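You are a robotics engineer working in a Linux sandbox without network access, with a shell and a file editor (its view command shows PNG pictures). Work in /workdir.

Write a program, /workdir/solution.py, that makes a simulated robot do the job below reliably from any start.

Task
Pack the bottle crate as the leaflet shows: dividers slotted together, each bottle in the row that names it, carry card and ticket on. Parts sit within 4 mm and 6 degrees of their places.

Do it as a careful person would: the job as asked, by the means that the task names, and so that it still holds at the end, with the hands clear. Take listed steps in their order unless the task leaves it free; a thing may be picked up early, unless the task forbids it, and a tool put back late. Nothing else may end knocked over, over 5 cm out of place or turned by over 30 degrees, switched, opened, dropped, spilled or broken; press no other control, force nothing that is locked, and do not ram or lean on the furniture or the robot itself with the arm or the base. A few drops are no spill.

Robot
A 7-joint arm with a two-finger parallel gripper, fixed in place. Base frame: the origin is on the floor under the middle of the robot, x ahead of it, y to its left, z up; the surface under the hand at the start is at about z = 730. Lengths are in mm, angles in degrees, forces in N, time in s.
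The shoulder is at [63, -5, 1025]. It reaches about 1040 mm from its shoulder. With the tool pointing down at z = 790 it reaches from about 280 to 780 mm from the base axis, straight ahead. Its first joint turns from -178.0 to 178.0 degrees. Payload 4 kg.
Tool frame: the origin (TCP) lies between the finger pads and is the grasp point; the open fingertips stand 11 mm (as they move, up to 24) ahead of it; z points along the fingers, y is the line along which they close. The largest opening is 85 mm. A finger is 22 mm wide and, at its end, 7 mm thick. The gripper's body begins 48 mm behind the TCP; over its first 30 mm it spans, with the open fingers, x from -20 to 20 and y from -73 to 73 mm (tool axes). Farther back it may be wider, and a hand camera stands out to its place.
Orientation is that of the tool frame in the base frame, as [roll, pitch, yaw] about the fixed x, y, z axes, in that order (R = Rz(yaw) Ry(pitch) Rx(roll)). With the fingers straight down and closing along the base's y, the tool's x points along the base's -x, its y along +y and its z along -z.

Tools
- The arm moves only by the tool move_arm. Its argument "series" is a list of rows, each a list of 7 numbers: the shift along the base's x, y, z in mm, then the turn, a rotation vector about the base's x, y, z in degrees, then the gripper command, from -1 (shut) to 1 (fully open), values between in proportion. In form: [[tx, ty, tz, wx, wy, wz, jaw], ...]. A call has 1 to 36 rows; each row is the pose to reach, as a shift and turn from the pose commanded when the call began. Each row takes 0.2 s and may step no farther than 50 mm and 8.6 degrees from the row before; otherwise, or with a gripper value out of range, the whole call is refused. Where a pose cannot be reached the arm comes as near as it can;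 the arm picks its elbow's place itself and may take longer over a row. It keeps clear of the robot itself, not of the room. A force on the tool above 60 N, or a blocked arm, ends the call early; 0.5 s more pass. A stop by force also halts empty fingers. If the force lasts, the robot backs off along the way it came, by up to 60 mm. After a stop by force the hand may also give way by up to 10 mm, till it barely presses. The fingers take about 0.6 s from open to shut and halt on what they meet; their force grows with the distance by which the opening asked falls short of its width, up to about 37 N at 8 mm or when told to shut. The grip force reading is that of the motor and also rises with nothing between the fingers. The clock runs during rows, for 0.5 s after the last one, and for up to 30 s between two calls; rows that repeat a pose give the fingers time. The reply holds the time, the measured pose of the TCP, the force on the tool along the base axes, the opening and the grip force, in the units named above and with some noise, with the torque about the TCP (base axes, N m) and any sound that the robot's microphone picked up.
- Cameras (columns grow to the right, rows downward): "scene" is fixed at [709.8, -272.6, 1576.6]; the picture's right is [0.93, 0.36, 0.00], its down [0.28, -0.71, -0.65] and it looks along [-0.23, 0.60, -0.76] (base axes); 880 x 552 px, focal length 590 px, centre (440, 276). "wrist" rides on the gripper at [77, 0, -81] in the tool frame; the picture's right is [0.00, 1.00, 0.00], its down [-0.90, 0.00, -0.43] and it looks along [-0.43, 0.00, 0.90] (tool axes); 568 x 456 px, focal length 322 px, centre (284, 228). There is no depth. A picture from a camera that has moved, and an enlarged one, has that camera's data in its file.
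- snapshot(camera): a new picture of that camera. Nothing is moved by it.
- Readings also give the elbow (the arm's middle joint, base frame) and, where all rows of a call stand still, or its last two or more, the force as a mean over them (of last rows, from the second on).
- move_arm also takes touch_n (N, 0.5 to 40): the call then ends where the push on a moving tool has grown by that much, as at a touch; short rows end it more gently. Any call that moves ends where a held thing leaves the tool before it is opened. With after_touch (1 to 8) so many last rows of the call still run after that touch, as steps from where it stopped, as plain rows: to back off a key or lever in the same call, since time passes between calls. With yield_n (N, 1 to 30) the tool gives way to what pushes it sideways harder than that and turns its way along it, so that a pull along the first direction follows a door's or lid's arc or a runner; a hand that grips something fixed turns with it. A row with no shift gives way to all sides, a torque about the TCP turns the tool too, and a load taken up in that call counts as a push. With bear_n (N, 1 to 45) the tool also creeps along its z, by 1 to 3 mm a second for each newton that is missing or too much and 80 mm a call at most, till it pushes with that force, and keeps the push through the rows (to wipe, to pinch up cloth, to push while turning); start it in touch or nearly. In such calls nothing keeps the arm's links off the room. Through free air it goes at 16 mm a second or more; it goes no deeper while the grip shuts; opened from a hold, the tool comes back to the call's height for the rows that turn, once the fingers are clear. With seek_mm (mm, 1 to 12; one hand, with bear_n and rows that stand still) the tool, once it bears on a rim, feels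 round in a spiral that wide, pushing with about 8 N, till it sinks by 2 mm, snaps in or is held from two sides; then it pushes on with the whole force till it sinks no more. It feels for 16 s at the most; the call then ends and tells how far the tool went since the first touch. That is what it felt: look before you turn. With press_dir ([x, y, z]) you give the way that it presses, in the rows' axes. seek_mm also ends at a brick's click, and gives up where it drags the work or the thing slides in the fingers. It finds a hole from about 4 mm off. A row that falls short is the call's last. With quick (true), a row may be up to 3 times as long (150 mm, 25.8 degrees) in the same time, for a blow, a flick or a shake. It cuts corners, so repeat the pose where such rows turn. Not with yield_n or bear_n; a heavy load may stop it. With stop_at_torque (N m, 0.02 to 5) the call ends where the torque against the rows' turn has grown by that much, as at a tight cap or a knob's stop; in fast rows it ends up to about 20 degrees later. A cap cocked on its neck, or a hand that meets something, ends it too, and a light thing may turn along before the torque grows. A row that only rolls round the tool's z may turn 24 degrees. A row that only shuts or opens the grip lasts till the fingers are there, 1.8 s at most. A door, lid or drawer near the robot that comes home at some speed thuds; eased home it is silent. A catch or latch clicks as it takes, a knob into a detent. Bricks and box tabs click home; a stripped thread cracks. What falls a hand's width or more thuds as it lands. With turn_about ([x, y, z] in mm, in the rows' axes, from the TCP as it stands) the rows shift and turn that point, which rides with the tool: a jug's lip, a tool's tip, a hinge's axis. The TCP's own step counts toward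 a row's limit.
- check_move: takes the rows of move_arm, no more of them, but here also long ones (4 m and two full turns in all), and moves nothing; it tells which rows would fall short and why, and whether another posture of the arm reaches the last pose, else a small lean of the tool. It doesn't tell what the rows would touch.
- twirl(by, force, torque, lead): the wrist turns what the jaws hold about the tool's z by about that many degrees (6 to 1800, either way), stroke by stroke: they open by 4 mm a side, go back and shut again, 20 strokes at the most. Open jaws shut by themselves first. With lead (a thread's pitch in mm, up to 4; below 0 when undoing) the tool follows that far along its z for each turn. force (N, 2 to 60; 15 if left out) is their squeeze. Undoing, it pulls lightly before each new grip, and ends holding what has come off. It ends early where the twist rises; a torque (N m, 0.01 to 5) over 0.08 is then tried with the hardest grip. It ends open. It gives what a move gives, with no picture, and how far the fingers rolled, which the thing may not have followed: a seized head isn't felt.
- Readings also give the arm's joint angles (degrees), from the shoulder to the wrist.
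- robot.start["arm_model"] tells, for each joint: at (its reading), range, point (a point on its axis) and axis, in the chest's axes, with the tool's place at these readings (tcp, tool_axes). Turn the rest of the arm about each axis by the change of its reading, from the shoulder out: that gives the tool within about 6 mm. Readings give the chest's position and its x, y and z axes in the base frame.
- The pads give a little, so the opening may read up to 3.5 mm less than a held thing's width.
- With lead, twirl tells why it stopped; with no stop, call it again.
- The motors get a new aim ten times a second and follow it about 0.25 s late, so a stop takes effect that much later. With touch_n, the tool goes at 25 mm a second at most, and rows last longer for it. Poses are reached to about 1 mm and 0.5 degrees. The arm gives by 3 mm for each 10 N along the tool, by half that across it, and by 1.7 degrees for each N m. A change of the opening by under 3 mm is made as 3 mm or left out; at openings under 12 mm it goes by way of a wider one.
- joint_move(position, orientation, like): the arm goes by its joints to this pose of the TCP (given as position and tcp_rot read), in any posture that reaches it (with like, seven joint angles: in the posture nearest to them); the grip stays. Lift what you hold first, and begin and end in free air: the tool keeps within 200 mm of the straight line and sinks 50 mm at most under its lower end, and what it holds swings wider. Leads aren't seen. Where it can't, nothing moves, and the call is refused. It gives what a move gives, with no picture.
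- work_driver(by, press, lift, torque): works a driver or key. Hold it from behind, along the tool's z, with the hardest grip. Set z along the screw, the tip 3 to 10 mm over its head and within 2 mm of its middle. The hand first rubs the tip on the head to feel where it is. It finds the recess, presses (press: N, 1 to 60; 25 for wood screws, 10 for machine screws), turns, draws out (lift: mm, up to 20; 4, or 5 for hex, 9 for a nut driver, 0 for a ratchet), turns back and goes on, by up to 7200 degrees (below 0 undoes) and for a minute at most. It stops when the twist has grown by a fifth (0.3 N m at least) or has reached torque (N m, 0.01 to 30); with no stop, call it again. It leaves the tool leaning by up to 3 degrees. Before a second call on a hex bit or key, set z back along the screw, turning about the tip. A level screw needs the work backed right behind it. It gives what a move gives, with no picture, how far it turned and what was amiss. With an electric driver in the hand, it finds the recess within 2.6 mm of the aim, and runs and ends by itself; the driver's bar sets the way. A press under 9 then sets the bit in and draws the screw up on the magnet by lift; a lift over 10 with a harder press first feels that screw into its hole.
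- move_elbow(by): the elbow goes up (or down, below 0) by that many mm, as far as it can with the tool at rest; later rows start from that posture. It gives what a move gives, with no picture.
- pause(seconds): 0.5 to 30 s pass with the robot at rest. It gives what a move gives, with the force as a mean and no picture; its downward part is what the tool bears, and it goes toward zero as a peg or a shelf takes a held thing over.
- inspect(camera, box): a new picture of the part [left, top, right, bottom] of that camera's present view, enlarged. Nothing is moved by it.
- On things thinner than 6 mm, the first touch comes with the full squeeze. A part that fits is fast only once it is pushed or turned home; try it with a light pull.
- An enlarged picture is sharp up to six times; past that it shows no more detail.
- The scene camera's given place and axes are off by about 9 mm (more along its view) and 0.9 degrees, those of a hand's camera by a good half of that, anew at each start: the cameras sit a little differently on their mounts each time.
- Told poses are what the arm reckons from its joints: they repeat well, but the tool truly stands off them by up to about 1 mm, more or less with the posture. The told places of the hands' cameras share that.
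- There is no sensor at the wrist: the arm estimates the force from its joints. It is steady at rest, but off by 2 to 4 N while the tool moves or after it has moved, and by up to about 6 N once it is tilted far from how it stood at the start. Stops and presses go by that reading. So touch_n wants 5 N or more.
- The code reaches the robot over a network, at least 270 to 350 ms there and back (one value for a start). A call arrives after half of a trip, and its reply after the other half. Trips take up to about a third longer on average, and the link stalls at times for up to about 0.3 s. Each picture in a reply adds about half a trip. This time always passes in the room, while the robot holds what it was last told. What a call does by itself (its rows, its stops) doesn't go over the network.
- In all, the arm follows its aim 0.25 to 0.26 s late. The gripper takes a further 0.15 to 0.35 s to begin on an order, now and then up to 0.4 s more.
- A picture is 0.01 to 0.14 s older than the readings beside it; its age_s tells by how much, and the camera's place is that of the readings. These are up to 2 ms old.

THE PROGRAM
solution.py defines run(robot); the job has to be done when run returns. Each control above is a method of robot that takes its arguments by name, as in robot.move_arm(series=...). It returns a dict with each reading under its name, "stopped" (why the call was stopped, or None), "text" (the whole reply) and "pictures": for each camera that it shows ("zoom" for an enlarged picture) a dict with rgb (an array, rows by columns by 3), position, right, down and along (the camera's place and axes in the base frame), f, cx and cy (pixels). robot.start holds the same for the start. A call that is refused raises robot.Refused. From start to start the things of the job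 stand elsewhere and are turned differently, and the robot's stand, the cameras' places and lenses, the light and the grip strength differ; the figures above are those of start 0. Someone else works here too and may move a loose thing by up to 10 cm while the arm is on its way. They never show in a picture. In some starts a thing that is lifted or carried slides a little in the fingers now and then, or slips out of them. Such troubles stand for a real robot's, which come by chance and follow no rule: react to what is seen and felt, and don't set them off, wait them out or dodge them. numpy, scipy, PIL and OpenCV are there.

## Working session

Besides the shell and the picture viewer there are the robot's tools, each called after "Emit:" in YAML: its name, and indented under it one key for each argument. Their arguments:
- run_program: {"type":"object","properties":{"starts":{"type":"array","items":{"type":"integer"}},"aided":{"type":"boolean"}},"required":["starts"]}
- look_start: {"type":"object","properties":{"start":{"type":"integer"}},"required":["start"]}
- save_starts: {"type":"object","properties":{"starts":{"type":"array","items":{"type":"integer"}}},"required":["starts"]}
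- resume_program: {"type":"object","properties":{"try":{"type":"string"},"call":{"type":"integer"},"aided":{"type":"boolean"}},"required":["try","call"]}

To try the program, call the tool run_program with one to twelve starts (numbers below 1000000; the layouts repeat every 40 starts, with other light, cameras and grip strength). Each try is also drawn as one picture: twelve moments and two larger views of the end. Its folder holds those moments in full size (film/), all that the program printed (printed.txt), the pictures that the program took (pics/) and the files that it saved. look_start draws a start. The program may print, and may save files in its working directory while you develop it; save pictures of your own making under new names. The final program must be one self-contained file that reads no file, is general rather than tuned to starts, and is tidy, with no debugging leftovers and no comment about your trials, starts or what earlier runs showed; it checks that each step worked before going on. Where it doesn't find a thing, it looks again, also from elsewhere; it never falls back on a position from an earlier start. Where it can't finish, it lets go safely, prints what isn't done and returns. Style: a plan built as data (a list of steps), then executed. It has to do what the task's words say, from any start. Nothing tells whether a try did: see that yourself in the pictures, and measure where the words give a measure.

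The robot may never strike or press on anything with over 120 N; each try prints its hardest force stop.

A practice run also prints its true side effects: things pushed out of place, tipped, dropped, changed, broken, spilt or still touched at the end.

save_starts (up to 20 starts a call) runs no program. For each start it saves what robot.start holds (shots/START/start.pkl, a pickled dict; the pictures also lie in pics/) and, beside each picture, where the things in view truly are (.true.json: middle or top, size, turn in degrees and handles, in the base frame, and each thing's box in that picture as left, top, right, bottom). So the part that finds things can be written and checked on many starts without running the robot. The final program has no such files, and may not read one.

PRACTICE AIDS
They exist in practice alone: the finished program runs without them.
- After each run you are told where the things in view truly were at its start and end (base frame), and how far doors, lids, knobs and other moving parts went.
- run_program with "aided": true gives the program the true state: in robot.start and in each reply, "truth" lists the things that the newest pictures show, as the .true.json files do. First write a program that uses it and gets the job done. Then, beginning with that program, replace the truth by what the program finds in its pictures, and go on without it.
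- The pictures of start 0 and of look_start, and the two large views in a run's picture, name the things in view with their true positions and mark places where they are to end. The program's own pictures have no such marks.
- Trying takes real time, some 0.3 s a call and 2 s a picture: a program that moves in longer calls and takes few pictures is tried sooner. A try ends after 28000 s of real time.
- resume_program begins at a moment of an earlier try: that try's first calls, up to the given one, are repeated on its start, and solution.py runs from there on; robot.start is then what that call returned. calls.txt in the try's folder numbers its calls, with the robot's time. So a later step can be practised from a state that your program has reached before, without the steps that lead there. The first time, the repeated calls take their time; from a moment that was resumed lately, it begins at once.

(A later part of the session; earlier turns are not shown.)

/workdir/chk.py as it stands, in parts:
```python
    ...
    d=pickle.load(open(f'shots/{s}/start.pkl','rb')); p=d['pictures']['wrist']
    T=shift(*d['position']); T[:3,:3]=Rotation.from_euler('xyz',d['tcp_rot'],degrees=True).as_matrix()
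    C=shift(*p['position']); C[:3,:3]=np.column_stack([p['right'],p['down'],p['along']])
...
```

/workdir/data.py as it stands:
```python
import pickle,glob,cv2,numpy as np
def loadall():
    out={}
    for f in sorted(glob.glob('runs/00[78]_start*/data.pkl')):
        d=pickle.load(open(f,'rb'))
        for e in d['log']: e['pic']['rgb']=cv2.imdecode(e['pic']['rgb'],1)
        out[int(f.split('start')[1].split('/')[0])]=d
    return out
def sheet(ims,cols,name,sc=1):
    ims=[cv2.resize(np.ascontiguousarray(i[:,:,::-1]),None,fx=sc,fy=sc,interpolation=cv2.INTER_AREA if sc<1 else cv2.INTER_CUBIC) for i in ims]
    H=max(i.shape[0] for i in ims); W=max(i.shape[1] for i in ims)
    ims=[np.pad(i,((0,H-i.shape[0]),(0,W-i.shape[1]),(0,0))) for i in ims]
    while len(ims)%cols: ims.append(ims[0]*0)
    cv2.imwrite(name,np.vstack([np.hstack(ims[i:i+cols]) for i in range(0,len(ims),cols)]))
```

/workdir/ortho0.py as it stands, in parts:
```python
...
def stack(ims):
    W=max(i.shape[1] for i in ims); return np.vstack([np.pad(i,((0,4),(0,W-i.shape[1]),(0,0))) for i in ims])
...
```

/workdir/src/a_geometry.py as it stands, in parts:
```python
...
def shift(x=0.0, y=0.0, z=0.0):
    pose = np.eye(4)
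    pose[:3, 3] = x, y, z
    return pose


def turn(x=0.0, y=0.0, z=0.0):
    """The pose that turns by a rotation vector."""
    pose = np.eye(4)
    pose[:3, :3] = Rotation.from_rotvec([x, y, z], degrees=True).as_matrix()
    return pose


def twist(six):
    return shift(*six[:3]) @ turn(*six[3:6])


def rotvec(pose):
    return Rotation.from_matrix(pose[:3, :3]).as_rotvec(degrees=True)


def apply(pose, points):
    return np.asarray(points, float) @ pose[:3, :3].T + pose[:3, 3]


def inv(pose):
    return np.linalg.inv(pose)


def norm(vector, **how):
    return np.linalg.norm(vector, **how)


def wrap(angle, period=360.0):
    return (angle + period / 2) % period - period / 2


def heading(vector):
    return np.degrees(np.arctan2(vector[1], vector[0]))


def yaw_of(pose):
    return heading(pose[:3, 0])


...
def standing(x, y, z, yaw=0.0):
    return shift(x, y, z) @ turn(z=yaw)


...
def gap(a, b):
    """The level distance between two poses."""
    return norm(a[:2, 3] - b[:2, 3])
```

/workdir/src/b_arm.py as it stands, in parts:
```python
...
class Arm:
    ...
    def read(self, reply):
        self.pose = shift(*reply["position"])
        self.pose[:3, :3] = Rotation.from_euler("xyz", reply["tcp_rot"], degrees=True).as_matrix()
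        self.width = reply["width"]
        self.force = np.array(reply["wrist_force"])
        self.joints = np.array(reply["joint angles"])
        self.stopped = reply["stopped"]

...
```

View /workdir/tmp/b.png

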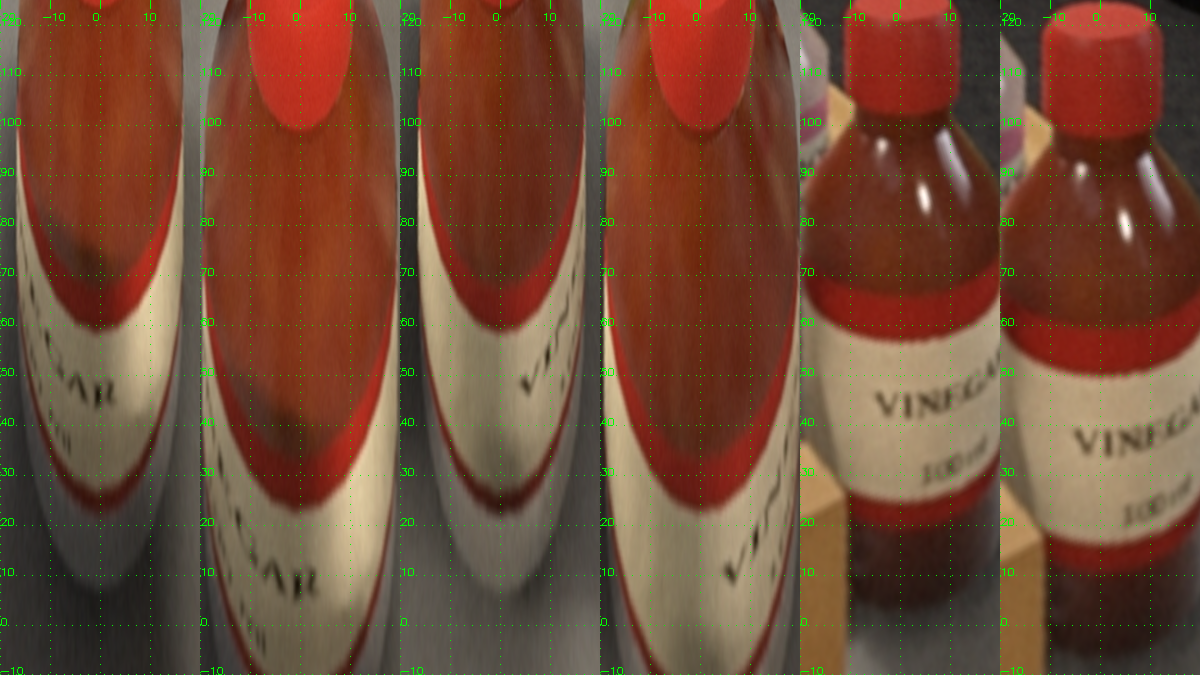

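```bash
cd /workdir; cat > src/c_shapes.py <<'E'
# ---------------------------------------------------------------- the things
# Each thing's frame stands in the middle of its foot. Its y crosses the part that is gripped.

TABLE, TRAY = 730.0, 734.0       # heights in the base frame
FLOOR, RIM = 6.0, 100.0          # of the crate, over its foot: inner floor and top of the end walls
POCKET = (0.0, -85.9, 25.0)      # middle of the ticket pocket's mouth; the crate's front is its -y side
ROWS, CELLS = (-75.0, -25.0, 25.0, 75.0), (50.0, 0.0, -50.0)
CAP_HUES = {"olive oil": 108.0, "vinegar": 6.0, "date syrup": 49.0, "rose water": 345.0}


def strokes(lines, spacing=6.0):
    """Points along straight lines, each with its direction: rows of x, y, z, dx, dy, dz."""
    rows = []
    for a, b in np.array(lines, float):
        count = max(1, int(round(norm(b - a) / spacing)))
        rows += [np.r_[a + (b - a) * (k + 0.5) / count, (b - a) / norm(b - a)] for k in range(count)]
    return np.array(rows)


def ring(radius, z, count, x=0.0, y=0.0):
    angle = np.arange(count) * 2 * np.pi / count
    c, s = np.cos(angle), np.sin(angle)
    return np.column_stack([x + radius * c, y + radius * s, np.full(count, z), -s, c, 0 * c])


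def box(xs, ys, zs):
    return np.sort(np.array([xs, ys, zs], float), axis=1).T


def blocked(points, eye, boxes, margin=0.0):
    """Which points are hidden from the eye by one of the boxes, grown by the margin."""
    ray = eye - points
    ray[np.abs(ray) < 1e-9] = 1e-9
    hidden = np.zeros(len(points), bool)
    for low, high in boxes:
        a, b = (low - margin - points) / ray, (high + margin - points) / ray
        enter, leave = np.minimum(a, b).max(1), np.maximum(a, b).min(1)
        hidden |= (enter < leave) & (leave > 0) & (enter < 1)
    return hidden


class Shape:
    """Edges to look for, boxes that hide what lies behind them, and the level edges that mark it from afar."""

    def __init__(self, name, height, edges, boxes, outline):
        self.name, self.height, self.edges, self.boxes, self.outline = name, height, edges, boxes, outline

    def seen_from(self, eye):
        return self.edges[~blocked(self.edges[:, :3], eye, self.boxes, -0.25)]


class Bottle(Shape):
    """A round thing, whose edges depend on where it is seen from."""

    BODY, CAP, CAP_FOOT = 21.7, 12.1, 97.0

    def __init__(self):
        boxes = [box((-21, 21), (-21, 21), (0, 76)), box((-12, 12), (-12, 12), (76, 117))]
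        super().__init__("bottle", 117.0, None, boxes, None)
        self.bands = np.vstack([ring(self.BODY, z, 28) for z in (24.0, 56.5, 66.0)])
        self.foot, self.top = ring(self.CAP, self.CAP_FOOT, 36), ring(self.CAP - 0.3, 116.0, 36)

    def seen_from(self, eye):
        def facing(edges):
            return ((eye[:2] - edges[:, :2]) * edges[:, :2]).sum(1) / norm(edges[:, :2], axis=1)

        parts = [self.bands[facing(self.bands) > 6], self.foot[facing(self.foot) > 0], self.top[facing(self.top) < 0]]
        for radius, low, high in ((self.BODY, 22, 64), (self.CAP, 99, 114)):
            if norm(eye[:2]) > 1.5 * radius:
                for side in (-1, 1):
                    angle = np.radians(heading(eye)) + side * np.arccos(radius / norm(eye[:2]))
                    x, y = radius * np.cos(angle), radius * np.sin(angle)
                    parts.append(strokes([[(x, y, low), (x, y, high)]], 5.0))
        return np.vstack(parts)


def crate_shape():
    top, rest, boxes = [], [], [box((-34, 34), (-90.3, -81.5), (0, 25))]
    for s in (-1, 1):
        top += [[(-98, s * y, 57.5), (98, s * y, 57.5)] for y in (73.5, 81.5)]
        top += [[(s * 108.5, -73.5, RIM), (s * 108.5, 73.5, RIM)]]
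        top += [[(s * 98.5, a, RIM), (s * 98.5, b, RIM)] for a, b in ((-73.5, -30), (-20, 20), (30, 73.5))]
        rest += [[(s * 98.5, -73.5, FLOOR), (s * 98.5, 73.5, FLOOR)], [(-98, s * 73.5, FLOOR), (98, s * 73.5, FLOOR)]]
        boxes += [box((s * 98.5, s * 108.5), (-73.5, 73.5), (0, RIM)), box((-108.5, 108.5), (s * 73.5, s * 81.5), (0, 57.5))]
        for t in (-1, 1):
            rest += [[(s * 98.5, t * 73.5, FLOOR), (s * 98.5, t * 73.5, RIM)]]
            rest += [[(s * 98.5, t * 73.5, RIM), (s * 108.5, t * 73.5, RIM)]]
            rest += [[(s * 98.5, t * y, FLOOR), (s * 98.5, t * y, 94)] for y in (23.2, 26.8)]
    return Shape("crate", RIM, strokes(top + rest), boxes, strokes(top + rest[0:2] + rest[10:12], 9.0))


def plate_shape(name, length, thickness, height, slots=(), from_top=False):
    """An upright plate, with slots to half its height from its top or from its foot."""
    x, y = length / 2, thickness / 2
    stops = [-x] + [slot + side * 5 for slot in (slots if from_top else ()) for side in (-1, 1)] + [x]
    top, ends, rest = [], [], []
    for a, b in zip(stops[::2], stops[1::2]):
        top += [[(a, s * y, height), (b, s * y, height)] for s in (-1, 1)]
    for s in (-1, 1):
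        ends += [[(s * x, -0.6 * y, height), (s * x, 0.6 * y, height)]]
        for t in (-1, 1):
            rest += [[(s * x, t * y, 6), (s * x, t * y, height)]]
            low, high = (height / 2 + 2, height - 5) if from_top else (5, height / 2 - 2)
            rest += [[(slot + s * 1.8, t * y, low), (slot + s * 1.8, t * y, high)] for slot in slots]
    edges = np.vstack([strokes(top + rest), strokes(ends, 0.25)])
    outline = np.vstack([strokes(top, 8.0), strokes(ends, 0.6)])
    return Shape(name, height, edges, [box((-x, x), (-y, y), (0, height))], outline)


def card_shape():
    holes = [ring(15.7, 3.0, 14, x, y) for x in CELLS for y in ROWS]
    rim = [[(s * 73.5, -108.5, 3), (s * 73.5, 108.5, 3)] for s in (-1, 1)]
    rim += [[(-73.5, s * 108.5, 3), (73.5, s * 108.5, 3)] for s in (-1, 1)]
    flat = np.vstack(holes + [strokes(rim, 12.0)])
    handle = strokes([[(-45, s * 3, 62), (45, s * 3, 62)] for s in (-1, 1)])
    boxes = [box((-73.5, 73.5), (-108.5, 108.5), (0, 3)), box((-60, 60), (-3, 3), (3, 32)), box((-52, 52), (-3, 3), (32, 62))]
    return Shape("carry card", 62.0, np.vstack([flat, handle]), boxes, flat[::2])


CRATE, CARD, BOTTLE = crate_shape(), card_shape(), Bottle()
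LONG = plate_shape("long divider", 205, 3, 66, (-50, 0, 50), from_top=True)
SHORT = plate_shape("short divider", 145, 3, 66, (-25, 25))
TICKET = plate_shape("ticket", 60, 2, 44)


def gripper_boxes(width):
    """Boxes in the tool frame that cover the fingers and their links at this opening."""
    inner, tip = max(width, 0) / 2, 25 - 13 * (width / 85) ** 2
    boxes = [box((-24, 24), (-75, 75), (-110, -44))]
    for s in (-1, 1):
        boxes += [box((-12, 12), (s * inner, s * (inner + 14)), (tip - 40, tip)),
                  box((-20, 20), (s * (inner + 1), s * (inner + 46)), (-50, tip - 33))]
    return boxes


E
cat > src/d_vision.py <<'E'
# ---------------------------------------------------------------- seeing

Fit = namedtuple("Fit", "pose support count")     # support: the share of its visible edges that were found
ON_TABLE, IN_HAND = (0, 1, 5), (0, 2, 4)          # the parts of a twist that a fit may change


class Lens:
    """Where the hand camera is told to sit on the tool, and how far it truly sits off that."""

    def __init__(self, mount):
        self.mount, self.error = mount, np.eye(4)


def camera_pose(picture):
    pose = shift(*picture["position"])
    u, _, v = np.linalg.svd(np.column_stack([picture["right"], picture["down"], picture["along"]]))
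    pose[:3, :3] = u @ v
    return pose


class View:
    """A picture from the hand camera."""

    def __init__(self, picture, lens, width):
        self.lens, self.told = lens, camera_pose(picture)
        self.tool = self.told @ inv(lens.mount)
        self.fingers = gripper_boxes(width)
        self.f, self.centre = picture["f"], np.array([picture["cx"], picture["cy"]]) - 0.5
        self.rgb = np.ascontiguousarray(picture["rgb"])
        self.size = np.array(self.rgb.shape[1::-1])
        self.tones = cv2.GaussianBlur(np.log(self.rgb.astype(np.float32) + 40), (0, 0), 0.7)

    @property
    def pose(self):
        return self.told @ self.lens.error

    @property
    def eye(self):
        return self.pose[:3, 3]

    def project(self, points):
        local = apply(inv(self.pose), points)
        return local[..., :2] / np.maximum(local[..., 2:], 1.0) * self.f + self.centre

    def shows(self, points, others=()):
        """Which points are in the picture and not behind the fingers or other things (shape, pose)."""
        pixels = self.project(points)
        seen = ((pixels > 4) & (pixels < self.size - 5)).all(1)
        for boxes, pose in [(self.fingers, self.tool)] + [(shape.boxes, pose) for shape, pose in others]:
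            back = inv(pose)
            seen[seen] = ~blocked(apply(back, points[seen]), apply(back, self.eye), boxes, -0.25)
        return seen

    def sample(self, image, pixels):
        pixels = np.asarray(pixels, np.float32)
        return cv2.remap(image, pixels[..., 0], pixels[..., 1], cv2.INTER_LINEAR, borderMode=cv2.BORDER_REPLICATE)

    def colour(self, points):
        return np.median(self.sample(self.rgb, self.project(points)[None])[0], axis=0)


class Edges:
    """The steps in colour that one picture shows across a shape's edges, near where these are expected."""

    STEP = 0.5      # pixels between samples

    def __init__(self, view, shape, pose, others, reach):
        self.view = view
        edges = shape.seen_from(apply(inv(pose), view.eye))
        points, along = apply(pose, edges[:, :3]), edges[:, 3:] @ pose[:3, :3].T
        pixels = view.project(points)
        tangent = view.project(points + along) - pixels
        depth = np.maximum(apply(inv(view.pose), points)[:, 2], 1.0)
        keep = view.shows(points, others) & (norm(tangent, axis=1) > 0.12 * view.f / depth)
        self.local, self.points, self.pixels = edges[keep, :3], points[keep], pixels[keep]
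        self.scale = view.f / depth[keep]
        tangent = tangent[keep] / norm(tangent[keep], axis=1, keepdims=True)
        self.normal = tangent[:, ::-1] * [1, -1]
        self.count = int(keep.sum())
        if not self.count:
            return
        half = int(min(reach * self.scale.max() + 3, 70) / self.STEP)
        self.offsets = np.arange(-half, half + 1) * self.STEP
        across = self.pixels[:, None] + self.normal[:, None] * self.offsets[None, :, None]
        strips = [view.sample(view.tones, across + k * tangent[:, None]) for k in (-1.5, 0, 1.5)]
        slope = norm(np.gradient(sum(strips) / 3, self.STEP, axis=1), axis=2)
        crooked = norm(strips[2] - strips[0], axis=2) / 3
        peak = np.zeros(slope.shape, bool)
        peak[:, 1:-1] = (slope[:, 1:-1] > slope[:, :-2]) & (slope[:, 1:-1] >= slope[:, 2:])
        clear = np.maximum(slope - 0.7 * crooked - 0.006, 0)
        strength = peak * clear / (clear + 0.025) * np.sqrt(slope / (maximum_filter(slope, (1, 13)) + 1e-6))
        best = np.argsort(-strength, axis=1)[:, :8]
        rows = np.arange(self.count)[:, None]
        a, b, c = (slope[rows, np.clip(best + k, 0, 2 * half)] for k in (-1, 0, 1))
        self.found = self.offsets[best] + self.STEP * np.clip(0.5 * (a - c) / np.minimum(a - 2 * b + c, -1e-9), -1, 1)
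        self.strength = strength[rows, best]

    def slopes(self, frame):
        """Pixels that each point moves across its edge, for each part of a twist of the shape in that frame."""
        camera = self.view.pose
        local = apply(inv(camera), self.points)
        push = np.column_stack([self.normal, -(self.normal * local[:, :2]).sum(1) / local[:, 2]]) * self.scale[:, None]
        push = push @ camera[:3, :3].T @ frame[:3, :3]
        return np.hstack([push, np.radians(np.cross(apply(inv(frame), self.points), push))])

    def nearest(self, moved, blur):
        """For points moved by so many pixels: the offset of the likeliest step, and how well it fits."""
        merit = self.strength * np.exp(-0.5 * ((self.found - moved[:, None]) / blur[:, None]) ** 2)
        rows, best = np.arange(self.count), merit.argmax(1)
        return self.found[rows, best], merit[rows, best]

    def blur(self, mm):
        return np.hypot(0.7, mm * self.scale)

    def merit(self, moves, mm):
        """The summed fit for many sets of moves (one set a row)."""
        spread = (self.found[:, None] - self.offsets[None, :, None]) / self.blur(mm)[:, None, None]
        table = (self.strength[:, None] * np.exp(-0.5 * spread ** 2)).max(2).astype(np.float32)
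        index = np.clip(np.rint((moves - self.offsets[0]) / self.STEP).astype(np.int32), 0, len(self.offsets) - 1)
        return table[np.arange(self.count), index].sum(1)


def gather(views, shape, pose, others, reach):
    return [edges for edges in (Edges(view, shape, pose, others, reach) for view in views) if edges.count]


def fit(views, shape, pose, others=(), free=ON_TABLE, span=(5.0, 5.0, 3.0), pivot=None):
    """The pose near the given one at which the shape's edges lie best on the pictures.

    The first three free parts of a twist about the pivot are searched over the span; then all are refined.
    """
    pivot = np.eye(4) if pivot is None else pivot
    free = list(free)
    sizes = np.r_[span, np.ones(len(free) - len(span))]
    arm_length = 120.0 if shape.outline is None else np.abs(shape.outline[:, :2]).max()

    def moved(amounts):
        six = np.zeros(6)
        six[free[:len(amounts)]] = amounts
        return pose @ pivot @ twist(six) @ inv(pivot)

    reaches = [size * (1 if part < 3 else np.radians(arm_length)) for part, size in zip(free[:3], sizes)]
    sets = gather(views, shape, pose, others, norm(reaches))
    if sum(edges.count for edges in sets) < 12:
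        return Fit(pose, 0.0, 0)
    pitch = max(0.7, np.prod(reaches) ** (1 / len(reaches)) / 10)
    grid = np.array(list(itertools.product(*[np.linspace(-size, size, 2 * int(np.ceil(reach / pitch)) + 1)
                                             for size, reach in zip(sizes, reaches)])), np.float32)
    merit = sum(edges.merit(grid @ edges.slopes(pose @ pivot)[:, free[:3]].T.astype(np.float32), 0.6 * pitch)
                for edges in sets)
    pose = moved(grid[np.argmax(merit - 0.3 * ((grid / sizes[:grid.shape[1]]) ** 2).sum(1))])

    for mm in (0.8, 0.4, 0.25):
        sets = gather(views, shape, pose, others, 2.5)
        if sum(edges.count for edges in sets) < 12:
            return Fit(pose, 0.0, 0)
        slopes = [edges.slopes(pose @ pivot)[:, free] for edges in sets]
        amounts, merit = refine(sets, slopes, sizes, mm)
        pose = moved(amounts)
    return Fit(pose, float(np.mean(merit > 0.2)), len(merit))


def refine(sets, slopes, sizes, mm):
    """Weighted least squares that draws the points onto their likeliest steps."""
    amounts, stacked = np.zeros(len(sizes)), np.vstack(slopes)
    blur = np.concatenate([edges.blur(mm) for edges in sets])
    for _ in range(6):
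        pairs = [edges.nearest(slope @ amounts, edges.blur(mm)) for edges, slope in zip(sets, slopes)]
        wanted, merit = (np.concatenate(column) for column in zip(*pairs))
        weighted = stacked.T * merit / blur ** 2
        amounts = np.linalg.solve(weighted @ stacked + np.diag(1 / np.square(sizes)), weighted @ wanted)
    return amounts, merit


def calibrate(lens, groups):
    """Find the camera's error from things at rest, each seen from several sides.

    groups: (views, shape, pose) for each thing. Returns the refined poses and each view's support.
    """
    poses = [pose for _, _, pose in groups]
    sizes = np.array([6.0] * 3 + [0.7] * 3 + [10.0, 10.0, 0.05, 5.0] * len(groups))

    def slopes(edges, group):
        rows = np.zeros((edges.count, len(sizes)))
        rows[:, :6] = -edges.slopes(edges.view.pose)
        rows[:, 6 + 4 * group:10 + 4 * group] = edges.slopes(poses[group])[:, [0, 1, 2, 5]]
        return rows

    def update(amounts):
        lens.error = lens.error @ twist(amounts[:6])
        for group, (x, y, z, yaw) in enumerate(amounts[6:].reshape(-1, 4)):
            poses[group] = poses[group] @ standing(x, y, z, yaw)

    # Each picture alone tells where the thing seems to be; the error is what makes these agree.
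    for _ in range(2):
        rows, wanted = [], []
        for group, (views, shape, _) in enumerate(groups):
            for view in views:
                alone = fit([view], shape, poses[group], span=(14.0, 14.0, 2.5))
                alone = fit([view], shape, alone.pose, free=(0, 1, 2, 5), span=(2.0, 2.0, 8.0))
                for edges in gather([view], shape, poses[group], (), 1.0) if alone.support > 0.4 else ():
                    rows.append(slopes(edges, group))
                    wanted.append(((view.project(apply(alone.pose, edges.local)) - edges.pixels) * edges.normal).sum(1))
        if not rows:
            break
        rows, wanted = np.vstack(rows), np.concatenate(wanted)
        update(least_squares(lambda x: np.r_[rows @ x - wanted, x / sizes], 0 * sizes, loss="soft_l1").x)
    for mm in (1.0, 0.5, 0.25, 0.25):
        pairs = [(edges, group) for group, (views, shape, _) in enumerate(groups)
                 for edges in gather(views, shape, poses[group], (), 3.0)]
        update(refine([edges for edges, _ in pairs], [slopes(*pair) for pair in pairs], sizes, mm)[0])
    return poses, [float(np.mean(edges.nearest(np.zeros(edges.count), edges.blur(0.25))[1] > 0.2)) for edges, _ in pairs]


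class Patch:
    """A square of the table, on which pictures are laid out at a given height."""

    def __init__(self, middle, radius, cell):
        self.cell, self.axis = cell, np.arange(-radius, radius + cell, cell)
        self.middle = np.array(middle[:2], float)
        self.xy = np.stack(np.meshgrid(self.axis, self.axis, indexing="ij"), -1) + self.middle

    def lay(self, view, image, z, others=()):
        points = np.dstack([self.xy, np.full(self.xy.shape[:2], z)])
        coarse = points[::3, ::3]
        seen = view.shows(coarse.reshape(-1, 3), others).reshape(coarse.shape[:2])
        seen = cv2.erode(seen.astype(np.uint8), np.ones((2, 2))).repeat(3, 0).repeat(3, 1)
        return view.sample(image, view.project(points)), seen[:len(points), :len(points)] > 0

    def peaks(self, score, count, apart):
        """The places of the highest scores, as indices."""
        tops = np.argwhere(score == maximum_filter(score, int(apart / self.cell) | 1))
        return sorted(map(tuple, tops), key=lambda index: -score[index])[:count]


def search(views, shape, z, middle, radius, yaws, count, others=(), cell=2.0, apart=24.0):
    """Likely poses of a shape that stands at height z, by how its outline lies on edges of the right direction."""
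    margin = int(norm(shape.outline[:, :2], axis=1).max() / cell) + 2
    patch = Patch(middle, radius + margin * cell, cell)
    size = len(patch.axis) - 2 * margin
    directions = np.radians(np.arange(12) * 15.0)
    maps = {}
    for level in set(shape.outline[:, 2]):
        total, weight = np.zeros((12,) + patch.xy.shape[:2], np.float32), 0.25
        for view in views:
            tones, seen = patch.lay(view, view.tones, z + level, others)
            if not seen.any():
                continue
            gx, gy = np.gradient(tones, axis=(0, 1))
            xx, yy, xy = (cv2.blur((a * b).sum(2), (2, 2)) for a, b in ((gx, gx), (gy, gy), (gx, gy)))
            steep = np.sqrt(xx + yy) + 1e-6
            for k, angle in enumerate(directions):
                aligned = ((yy - xx) * np.cos(2 * angle) - 2 * xy * np.sin(2 * angle)) / steep ** 2
                total[k] += seen * (np.clip(aligned, 0, 1) ** 2 * steep / (steep + 0.04) - 0.2)
            weight = weight + seen
        maps[level] = (total / weight).astype(np.float32)
    best, best_yaw = np.full((size, size), -np.inf, np.float32), np.zeros((size, size))
    for yaw in yaws:
        turned = turn(z=yaw)
        cells = np.rint(apply(turned, shape.outline[:, :3])[:, :2] / cell).astype(int) + margin
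        bins = np.rint((heading(shape.outline[:, 3:5].T) + yaw) / 15).astype(int) % 12
        score = np.zeros((size, size), np.float32)
        for (i, j), k, level in zip(cells, bins, shape.outline[:, 2]):
            score += maps[level][k, i:i + size, j:j + size]
        best_yaw[score > best] = yaw
        best = np.maximum(best, score)
    return [standing(*patch.xy[i + margin, j + margin], z, best_yaw[i, j]) for i, j in patch.peaks(best, count, apart)]


E
cat > lib.py <<'E'
import glob
for f in sorted(glob.glob('/workdir/src/[a-y]_*.py')): exec(compile(open(f).read(),f,'exec'))
from data import *
import time
np.set_printoptions(suppress=True,linewidth=200,precision=2)
def truthpose(t):
    p=standing(t['centre'][0],t['centre'][1],t['foot_top_z'][0],t['yaw'])
    if 'crate' in t['name']: p=p@shift(y=4.4)
    if 'card' in t['name']: p=p@turn(z=90)
    return p
def err(p,q,per=180):
    d=inv(q)@p; return np.r_[d[:3,3],wrap(yaw_of(d),per)]
def draw(view,things,others=(),sc=1):
    im=cv2.resize(view.rgb,None,fx=sc,fy=sc,interpolation=cv2.INTER_CUBIC)
    for shape,pose in things:
        for e in gather([view],shape,pose,others,2):
            m=e.nearest(np.zeros(e.count),e.blur(.25))[1]
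            for u,k in zip(e.pixels,m): cv2.circle(im,tuple(int(x) for x in ((u+.5)*sc-.5)*16),14,(0,255,0) if k>.2 else (255,0,255),-1,cv2.LINE_AA,4)
    return im
def mkviews(d):
    e=d['log'][0]; lens=Lens(inv(e['pose'])@camera_pose(e['pic']))
    V={}
    for e in d['log']: V.setdefault(e['tag'],[]).append(View(e['pic'],lens,e['width']))
    return lens,V
E
cat > t1.py <<'E'
from lib import *
D=loadall(); errs={}
for s,d in D.items():
    lens,V=mkviews(d); T={}
    for t in d['truth']: T.setdefault(t['name'],[]).append(truthpose(t))
    t0=time.time(); c=[]
    for v in V['survey']:
        mid=apply(v.pose,[0,-60,480])
        for p in search([v],CRATE,TABLE,mid,260,np.arange(0,180,3),3,cell=3.0):
            f=max((fit([v],CRATE,q,span=(6,6,3)) for q in (p,)),key=lambda f:f.support); c.append(f)
    c.sort(key=lambda f:-f.support*min(1,f.count/350))
    tp=T['bottle crate'][0]
    print(s,round(time.time()-t0,1),[(round(f.support,2),f.count,int(gap(f.pose,tp))) for f in c[:6]])
    p=c[0].pose
    if abs(wrap(yaw_of(p)-yaw_of(tp)))>90: p=p@turn(z=180)
    t0=time.time(); (p,),sup=calibrate(lens,[(V['crate'],CRATE,p)])
    print('   ',round(time.time()-t0,1),lens.error[:3,3],rotvec(lens.error),err(p,tp),np.array(sup))
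    e1=lens.error.copy()
    (p,q),sup=calibrate(lens,[(V['crate'],CRATE,p),(V['card']+V['long'],CARD,T['carry card'][0])])
    print('       ',lens.error[:3,3],rotvec(lens.error),err(p,tp),err(q,T['carry card'][0]),np.array(sup))
    errs[s]=lens.error
pickle.dump(errs,open('tmp/errs.pkl','wb'))
E
python3 t1.py
```

```text
10 2.2 [(0.64, 382, 2), (0.58, 266, 2), (0.4, 353, 277), (0.39, 448, 515), (0.38, 396, 340), (0.42, 316, 509)]
    1.1 [  2.86   2.32 -12.96] [-0.15 -0.83  0.71] [-0.66 -0.65  0.78 -0.38] [0.91 0.89 0.92 0.92]
        [  2.71   2.25 -12.64] [-0.14 -0.68  0.21] [-0.72 -0.64  0.56  0.14] [-0.93  0.41  0.18 -0.25] [0.91 0.88 0.91 0.92 0.99 0.96]
15 2.0 [(0.75, 462, 11), (0.48, 400, 353), (0.46, 509, 383), (0.43, 484, 299), (0.6, 244, 15), (0.67, 214, 8)]
    1.2 [2.08 5.51 4.38] [-0.04  0.43  0.67] [-0.15  0.15  0.03 -0.39] [0.91 0.96 0.94 0.91]
        [2.34 5.57 4.49] [-0.02  0.45  0.43] [-0.18  0.16 -0.01 -0.15] [ 0.53  0.27  0.13 -0.01] [0.91 0.96 0.94 0.91 1.   0.99]
0 2.2 [(0.77, 498, 8), (0.44, 378, 514), (0.41, 375, 334), (0.85, 168, 9), (0.46, 310, 212), (0.39, 528, 299)]
    1.2 [-2.29 -6.33 -7.08] [0.04 0.41 0.73] [ 0.21  0.2   0.03 -1.19] [0.92 0.86 0.92 0.89]
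        [-2.57 -6.37 -7.07] [0.04 0.63 0.02] [ 0.12  0.18  0.05 -0.44] [ 0.07 -0.39  0.04  0.04] [0.93 0.86 0.9  0.89 1.   0.94]
13 2.1 [(0.89, 479, 1), (0.88, 314, 1), (0.51, 482, 320), (0.59, 272, 314), (0.94, 166, 2), (0.42, 396, 309)]
    1.2 [ 3.51 -2.68  2.97] [-0.24 -0.38  0.18] [-0.49 -0.12  0.05 -0.51] [0.96 0.94 0.93 0.94]
        [ 3.71 -2.93  3.07] [-0.27 -0.38  0.06] [-0.5  -0.11 -0.06 -0.39] [ 0.11  0.75  0.2  -0.  ] [0.95 0.94 0.93 0.94 1.   1.  ]
2 2.3 [(0.66, 479, 9), (0.74, 287, 2), (0.44, 482, 307), (0.46, 336, 480), (0.4, 477, 555), (0.38, 476, 310)]
    1.2 [  6.3   -2.99 -10.52] [ 0.28  0.11 -0.66] [-1.13  0.58 -1.95  0.89] [0.95 0.94 0.94 0.94]
        [  6.18  -2.48 -11.31] [ 0.31  0.   -0.13] [-1.05  0.55 -1.05  0.35] [ 0.25  0.64 -0.29  0.19] [0.95 0.95 0.94 0.94 1.   1.  ]
7 2.3 [(0.66, 477, 4), (0.61, 280, 221), (0.45, 431, 175), (0.43, 512, 295), (0.42, 477, 22), (0.39, 338, 561)]
    1.3 [ 0.48 -0.3   5.72] [ 0.07  0.54 -0.03] [ 0.67  0.74  0.16 -0.43] [0.92 0.91 0.95 0.93]
        [ 0.65 -0.27  5.74] [ 0.07  0.56 -0.21] [ 0.65  0.73  0.21 -0.25] [ 0.8  -0.6   0.07 -0.5 ] [0.93 0.91 0.95 0.94 1.   0.88]
8 2.1 [(0.9, 496, 3), (0.81, 356, 3), (0.49, 481, 322), (0.45, 373, 277), (0.41, 473, 233), (0.4, 397, 654)]
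    1.2 [-1.88  0.84 -5.42] [-0.29  0.47 -0.5 ] [-0.06 -0.78  0.03  0.46] [0.94 0.92 0.91 0.94]
        [-1.67  0.95 -5.62] [-0.29  0.33 -0.1 ] [-0.01 -0.77  0.21  0.03] [-0.43 -0.35 -0.19  0.66] [0.93 0.92 0.92 0.94 1.   0.95]
9 1.9 [(0.92, 364, 4), (0.89, 528, 4), (0.52, 472, 331), (0.51, 471, 510), (0.48, 340, 276), (0.72, 215, 35)]
    1.2 [-1.87  1.51  3.48] [-0.24  0.22 -1.01] [ 0.67 -0.04 -0.04 -0.13] [0.96 0.94 0.97 0.96]
        [-1.78  1.52  3.58] [-0.23  0.16 -0.83] [ 0.7  -0.04 -0.12 -0.31] [ 0.2   0.06  0.06 -0.14] [0.96 0.94 0.97 0.96 1.   0.97]
```

```bash
cd /workdir && ls -la . src runs && cat src/a_geometry.py src/b_arm.py
```

```text
.:
total 104
drwxr-xr-x  8 agent agent 4096 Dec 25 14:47 .
drwxr-xr-x 22 root  root  4096 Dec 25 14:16 ..
-rw-r--r--  1 agent agent 2406 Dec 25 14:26 base.py
-rw-r--r--  1 agent agent 1264 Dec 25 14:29 cal0.py
-rw-r--r--  1 agent agent 1094 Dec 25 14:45 chk.py
-rw-r--r--  1 agent agent 1648 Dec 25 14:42 collect.py
-rw-r--r--  1 agent agent 3032 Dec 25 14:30 crate0.py
-rw-r--r--  1 agent agent  759 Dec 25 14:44 data.py
-rw-r--r--  1 agent agent 1799 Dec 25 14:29 geo.py
-rw-r--r--  1 agent agent  812 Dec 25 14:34 grip0.py
-rw-r--r--  1 agent agent 1089 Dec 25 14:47 lib.py
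-rw-r--r--  1 agent agent  901 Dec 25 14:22 mont.py
-rw-r--r--  1 agent agent 1519 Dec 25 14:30 ortho0.py
drwxr-xr-x  2 agent agent 4096 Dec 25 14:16 pics
-rw-r--r--  1 agent agent  456 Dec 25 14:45 prof.py
-rw-r--r--  1 agent agent  773 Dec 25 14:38 reach0.py
drwxr-xr-x 15 agent agent 4096 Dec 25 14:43 runs
drwxr-xr-x 22 agent agent 4096 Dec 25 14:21 shots
-rw-r--r--  1 agent agent  698 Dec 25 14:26 show.py
-rw-r--r--  1 agent agent 8473 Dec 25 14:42 solution.py
drwxr-xr-x  2 agent agent 4096 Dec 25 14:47 src
drwxr-xr-x  3 agent agent 4096 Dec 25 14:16 start0
-rw-r--r--  1 agent agent 1160 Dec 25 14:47 t1.py
drwxr-xr-x  2 agent agent 4096 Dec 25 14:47 tmp

runs:
total 60
drwxr-xr-x 15 agent agent 4096 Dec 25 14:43 .
drwxr-xr-x  8 agent agent 4096 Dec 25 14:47 ..
drwxr-xr-x  3 agent agent 4096 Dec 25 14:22 002_start1
drwxr-xr-x  4 agent agent 4096 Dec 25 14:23 003_start4
drwxr-xr-x  4 agent agent 4096 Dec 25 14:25 004_start4
drwxr-xr-x  4 agent agent 4096 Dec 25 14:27 005_start4
drwxr-xr-x  4 agent agent 4096 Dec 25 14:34 006_start4
drwxr-xr-x  4 agent agent 4096 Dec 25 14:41 007_start10
drwxr-xr-x  4 agent agent 4096 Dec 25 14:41 007_start15
drwxr-xr-x  4 agent agent 4096 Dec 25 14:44 008_start0
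drwxr-xr-x  4 agent agent 4096 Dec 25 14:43 008_start13
drwxr-xr-x  4 agent agent 4096 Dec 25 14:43 008_start2
drwxr-xr-x  4 agent agent 4096 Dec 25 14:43 008_start7
drwxr-xr-x  4 agent agent 4096 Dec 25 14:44 008_start8
drwxr-xr-x  4 agent agent 4096 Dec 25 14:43 008_start9

src:
total 44
drwxr-xr-x 2 agent agent  4096 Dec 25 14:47 .
drwxr-xr-x 8 agent agent  4096 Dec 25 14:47 ..
-rw-r--r-- 1 agent agent  1965 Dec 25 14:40 a_geometry.py
-rw-r--r-- 1 agent agent  4860 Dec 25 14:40 b_arm.py
-rw-r--r-- 1 agent agent  6691 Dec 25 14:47 c_shapes.py
-rw-r--r-- 1 agent agent 13605 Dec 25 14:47 d_vision.py
"""Pack a bottle crate: dividers, bottles, carry card and ticket, in the leaflet's order.

Lengths are in mm, angles in degrees, forces in N. Poses are 4 x 4 matrices in the base frame.
"""
import itertools
from collections import namedtuple

import cv2
import numpy as np
from scipy.ndimage import map_coordinates, maximum_filter
from scipy.optimize import least_squares
from scipy.spatial.transform import Rotation


class Trouble(Exception):
    """A step did not go as planned."""


# ---------------------------------------------------------------- poses

def shift(x=0.0, y=0.0, z=0.0):
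    pose = np.eye(4)
    pose[:3, 3] = x, y, z
    return pose


def turn(x=0.0, y=0.0, z=0.0):
    """The pose that turns by a rotation vector."""
    pose = np.eye(4)
    pose[:3, :3] = Rotation.from_rotvec([x, y, z], degrees=True).as_matrix()
    return pose


def twist(six):
    return shift(*six[:3]) @ turn(*six[3:6])


def rotvec(pose):
    return Rotation.from_matrix(pose[:3, :3]).as_rotvec(degrees=True)


def apply(pose, points):
    return np.asarray(points, float) @ pose[:3, :3].T + pose[:3, 3]


def inv(pose):
    return np.linalg.inv(pose)


def norm(vector, **how):
    return np.linalg.norm(vector, **how)


def wrap(angle, period=360.0):
    return (angle + period / 2) % period - period / 2


def heading(vector):
    return np.degrees(np.arctan2(vector[1], vector[0]))


def yaw_of(pose):
    return heading(pose[:3, 0])


def tilt_of(pose):
    return np.degrees(np.arccos(np.clip(pose[2, 2], -1, 1)))


def standing(x, y, z, yaw=0.0):
    return shift(x, y, z) @ turn(z=yaw)


def hand(place, yaw, lean=0.0):
    """A tool pose with the fingers down, its x at the yaw, the fingers leaning toward that x."""
    return shift(*place) @ turn(z=yaw) @ turn(x=180) @ turn(y=lean)


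def at_height(pose, z):
    return shift(z=z - pose[2, 3]) @ pose


def gap(a, b):
    """The level distance between two poses."""
    return norm(a[:2, 3] - b[:2, 3])


# ---------------------------------------------------------------- the arm

class Arm:
    """Moves the tool between poses and keeps the newest readings."""

    WRIST = 309.5                # from the TCP back to the wrist's centre
    REACH = (262.0, 708.0)       # comfortable distances of the wrist from the shoulder
    ROLL_LIMIT = 150.0           # of the last joint, as reckoned for an upright elbow

    def __init__(self, robot):
        self.robot = robot
        start = robot.start
        self.shoulder = np.add(start["chest position"], start["arm_model"]["point"][1])
        self.shoulder[:2] = np.add(start["chest position"], start["arm_model"]["point"][0])[:2]
        self.read(start)
        self.aim = self.pose.copy()
        self.jaw = 1.0 if self.width > 80 else self.jaw_for(self.width)

    def read(self, reply):
        self.pose = shift(*reply["position"])
        self.pose[:3, :3] = Rotation.from_euler("xyz", reply["tcp_rot"], degrees=True).as_matrix()
        self.width = reply["width"]
        self.force = np.array(reply["wrist_force"])
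        self.joints = np.array(reply["joint angles"])
        self.stopped = reply["stopped"]

    @staticmethod
    def jaw_for(width):
        return float(np.clip(width / 42.5 - 1, -1, 1))

    def polar(self, pose):
        offset = pose[:2, 3] - self.shoulder[:2]
        return norm(offset), heading(offset)

    def around(self, radius, azimuth, z):
        angle = np.radians(azimuth)
        return np.array([self.shoulder[0] + radius * np.cos(angle), self.shoulder[1] + radius * np.sin(angle), z])

    def roll(self, pose):
        """About what the last joint reads at this pose."""
        wrist = pose @ shift(z=-self.WRIST)
        return wrap(heading(pose[:3, 1]) + 90 - self.polar(wrist)[1])

    def strain(self, *poses):
        """How far the worst of these tool poses lies outside the arm's comfortable range; 0 inside it."""
        worst = 0.0
        for pose in poses:
            stretch = norm(apply(pose, [0, 0, -self.WRIST]) - self.shoulder)
            worst = max(worst, self.REACH[0] - stretch, stretch - self.REACH[1],
                        abs(self.roll(pose)) - self.ROLL_LIMIT)
        return worst

    def follow(self, poses, **options):
        """Run through the poses, one row each. Returns whether it got to the end without a stop."""
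        for first in range(0, len(poses), 20):
            chunk = poses[first:first + 20]
            if "touch_n" not in options and first + 20 >= len(poses):
                chunk = chunk + [chunk[-1]]
            back = inv(self.aim)
            rows = [[*map(float, pose[:3, 3] - self.aim[:3, 3]), *map(float, rotvec(pose @ back)), self.jaw]
                    for pose in chunk]
            self.read(self.robot.move_arm(series=rows, **options))
            self.aim = chunk[-1]
            miss = inv(self.aim) @ self.pose
            if self.stopped or norm(miss[:3, 3]) > 6 or norm(rotvec(miss)) > 3:
                self.aim = self.pose.copy()
                return False
        return True

    def line(self, goal, step=25.0, touch=None):
        """Go straight to a pose; with touch, only until the push has grown by that much."""
        move, spin = goal[:3, 3] - self.aim[:3, 3], rotvec(goal @ inv(self.aim))
        count = max(1, int(np.ceil(max(norm(move) / step, norm(spin) / 6))))
        poses = [shift(*(self.aim[:3, 3] + move * k)) @ turn(*(spin * k)) @ shift(*-self.aim[:3, 3]) @ self.aim
                 for k in np.arange(1, count + 1) / count]
        return self.follow(poses, **({} if touch is None else {"touch_n": float(touch)}))

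    def swing(self, goal, step=40.0):
        """Go to a pose along an arc about the shoulder, rolling the way that the last joint allows."""
        start = self.aim
        (r0, a0), (r1, a1) = self.polar(start), self.polar(goal)
        wrists = [self.polar(pose @ shift(z=-self.WRIST))[1] for pose in (start, goal)]
        roll = self.joints[6] + wrap(self.roll(start) - self.joints[6])
        spin = self.roll(goal) - roll + wrap(wrists[1] - wrists[0])
        rest = rotvec(turn(z=-spin) @ goal @ inv(start))
        length = norm([r1 - r0, np.radians(a1 - a0) * max(r0, r1), goal[2, 3] - start[2, 3]])
        count = max(1, int(np.ceil(max(length / step, (abs(spin) + norm(rest)) / 7))))
        steps = np.arange(1, count + 1) / count
        poses = []
        for k in steps:
            pose = turn(z=spin * k) @ turn(*(rest * k)) @ start
            pose[:3, 3] = self.around(r0 + (r1 - r0) * k, a0 + (a1 - a0) * k,
                                      start[2, 3] + (goal[2, 3] - start[2, 3]) * k)
            poses.append(pose)
        return self.follow(poses)

    def grip(self, width):
        """Set the opening and wait for the fingers."""
        self.jaw = self.jaw_for(width)
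        self.follow([self.aim] * 3)
```

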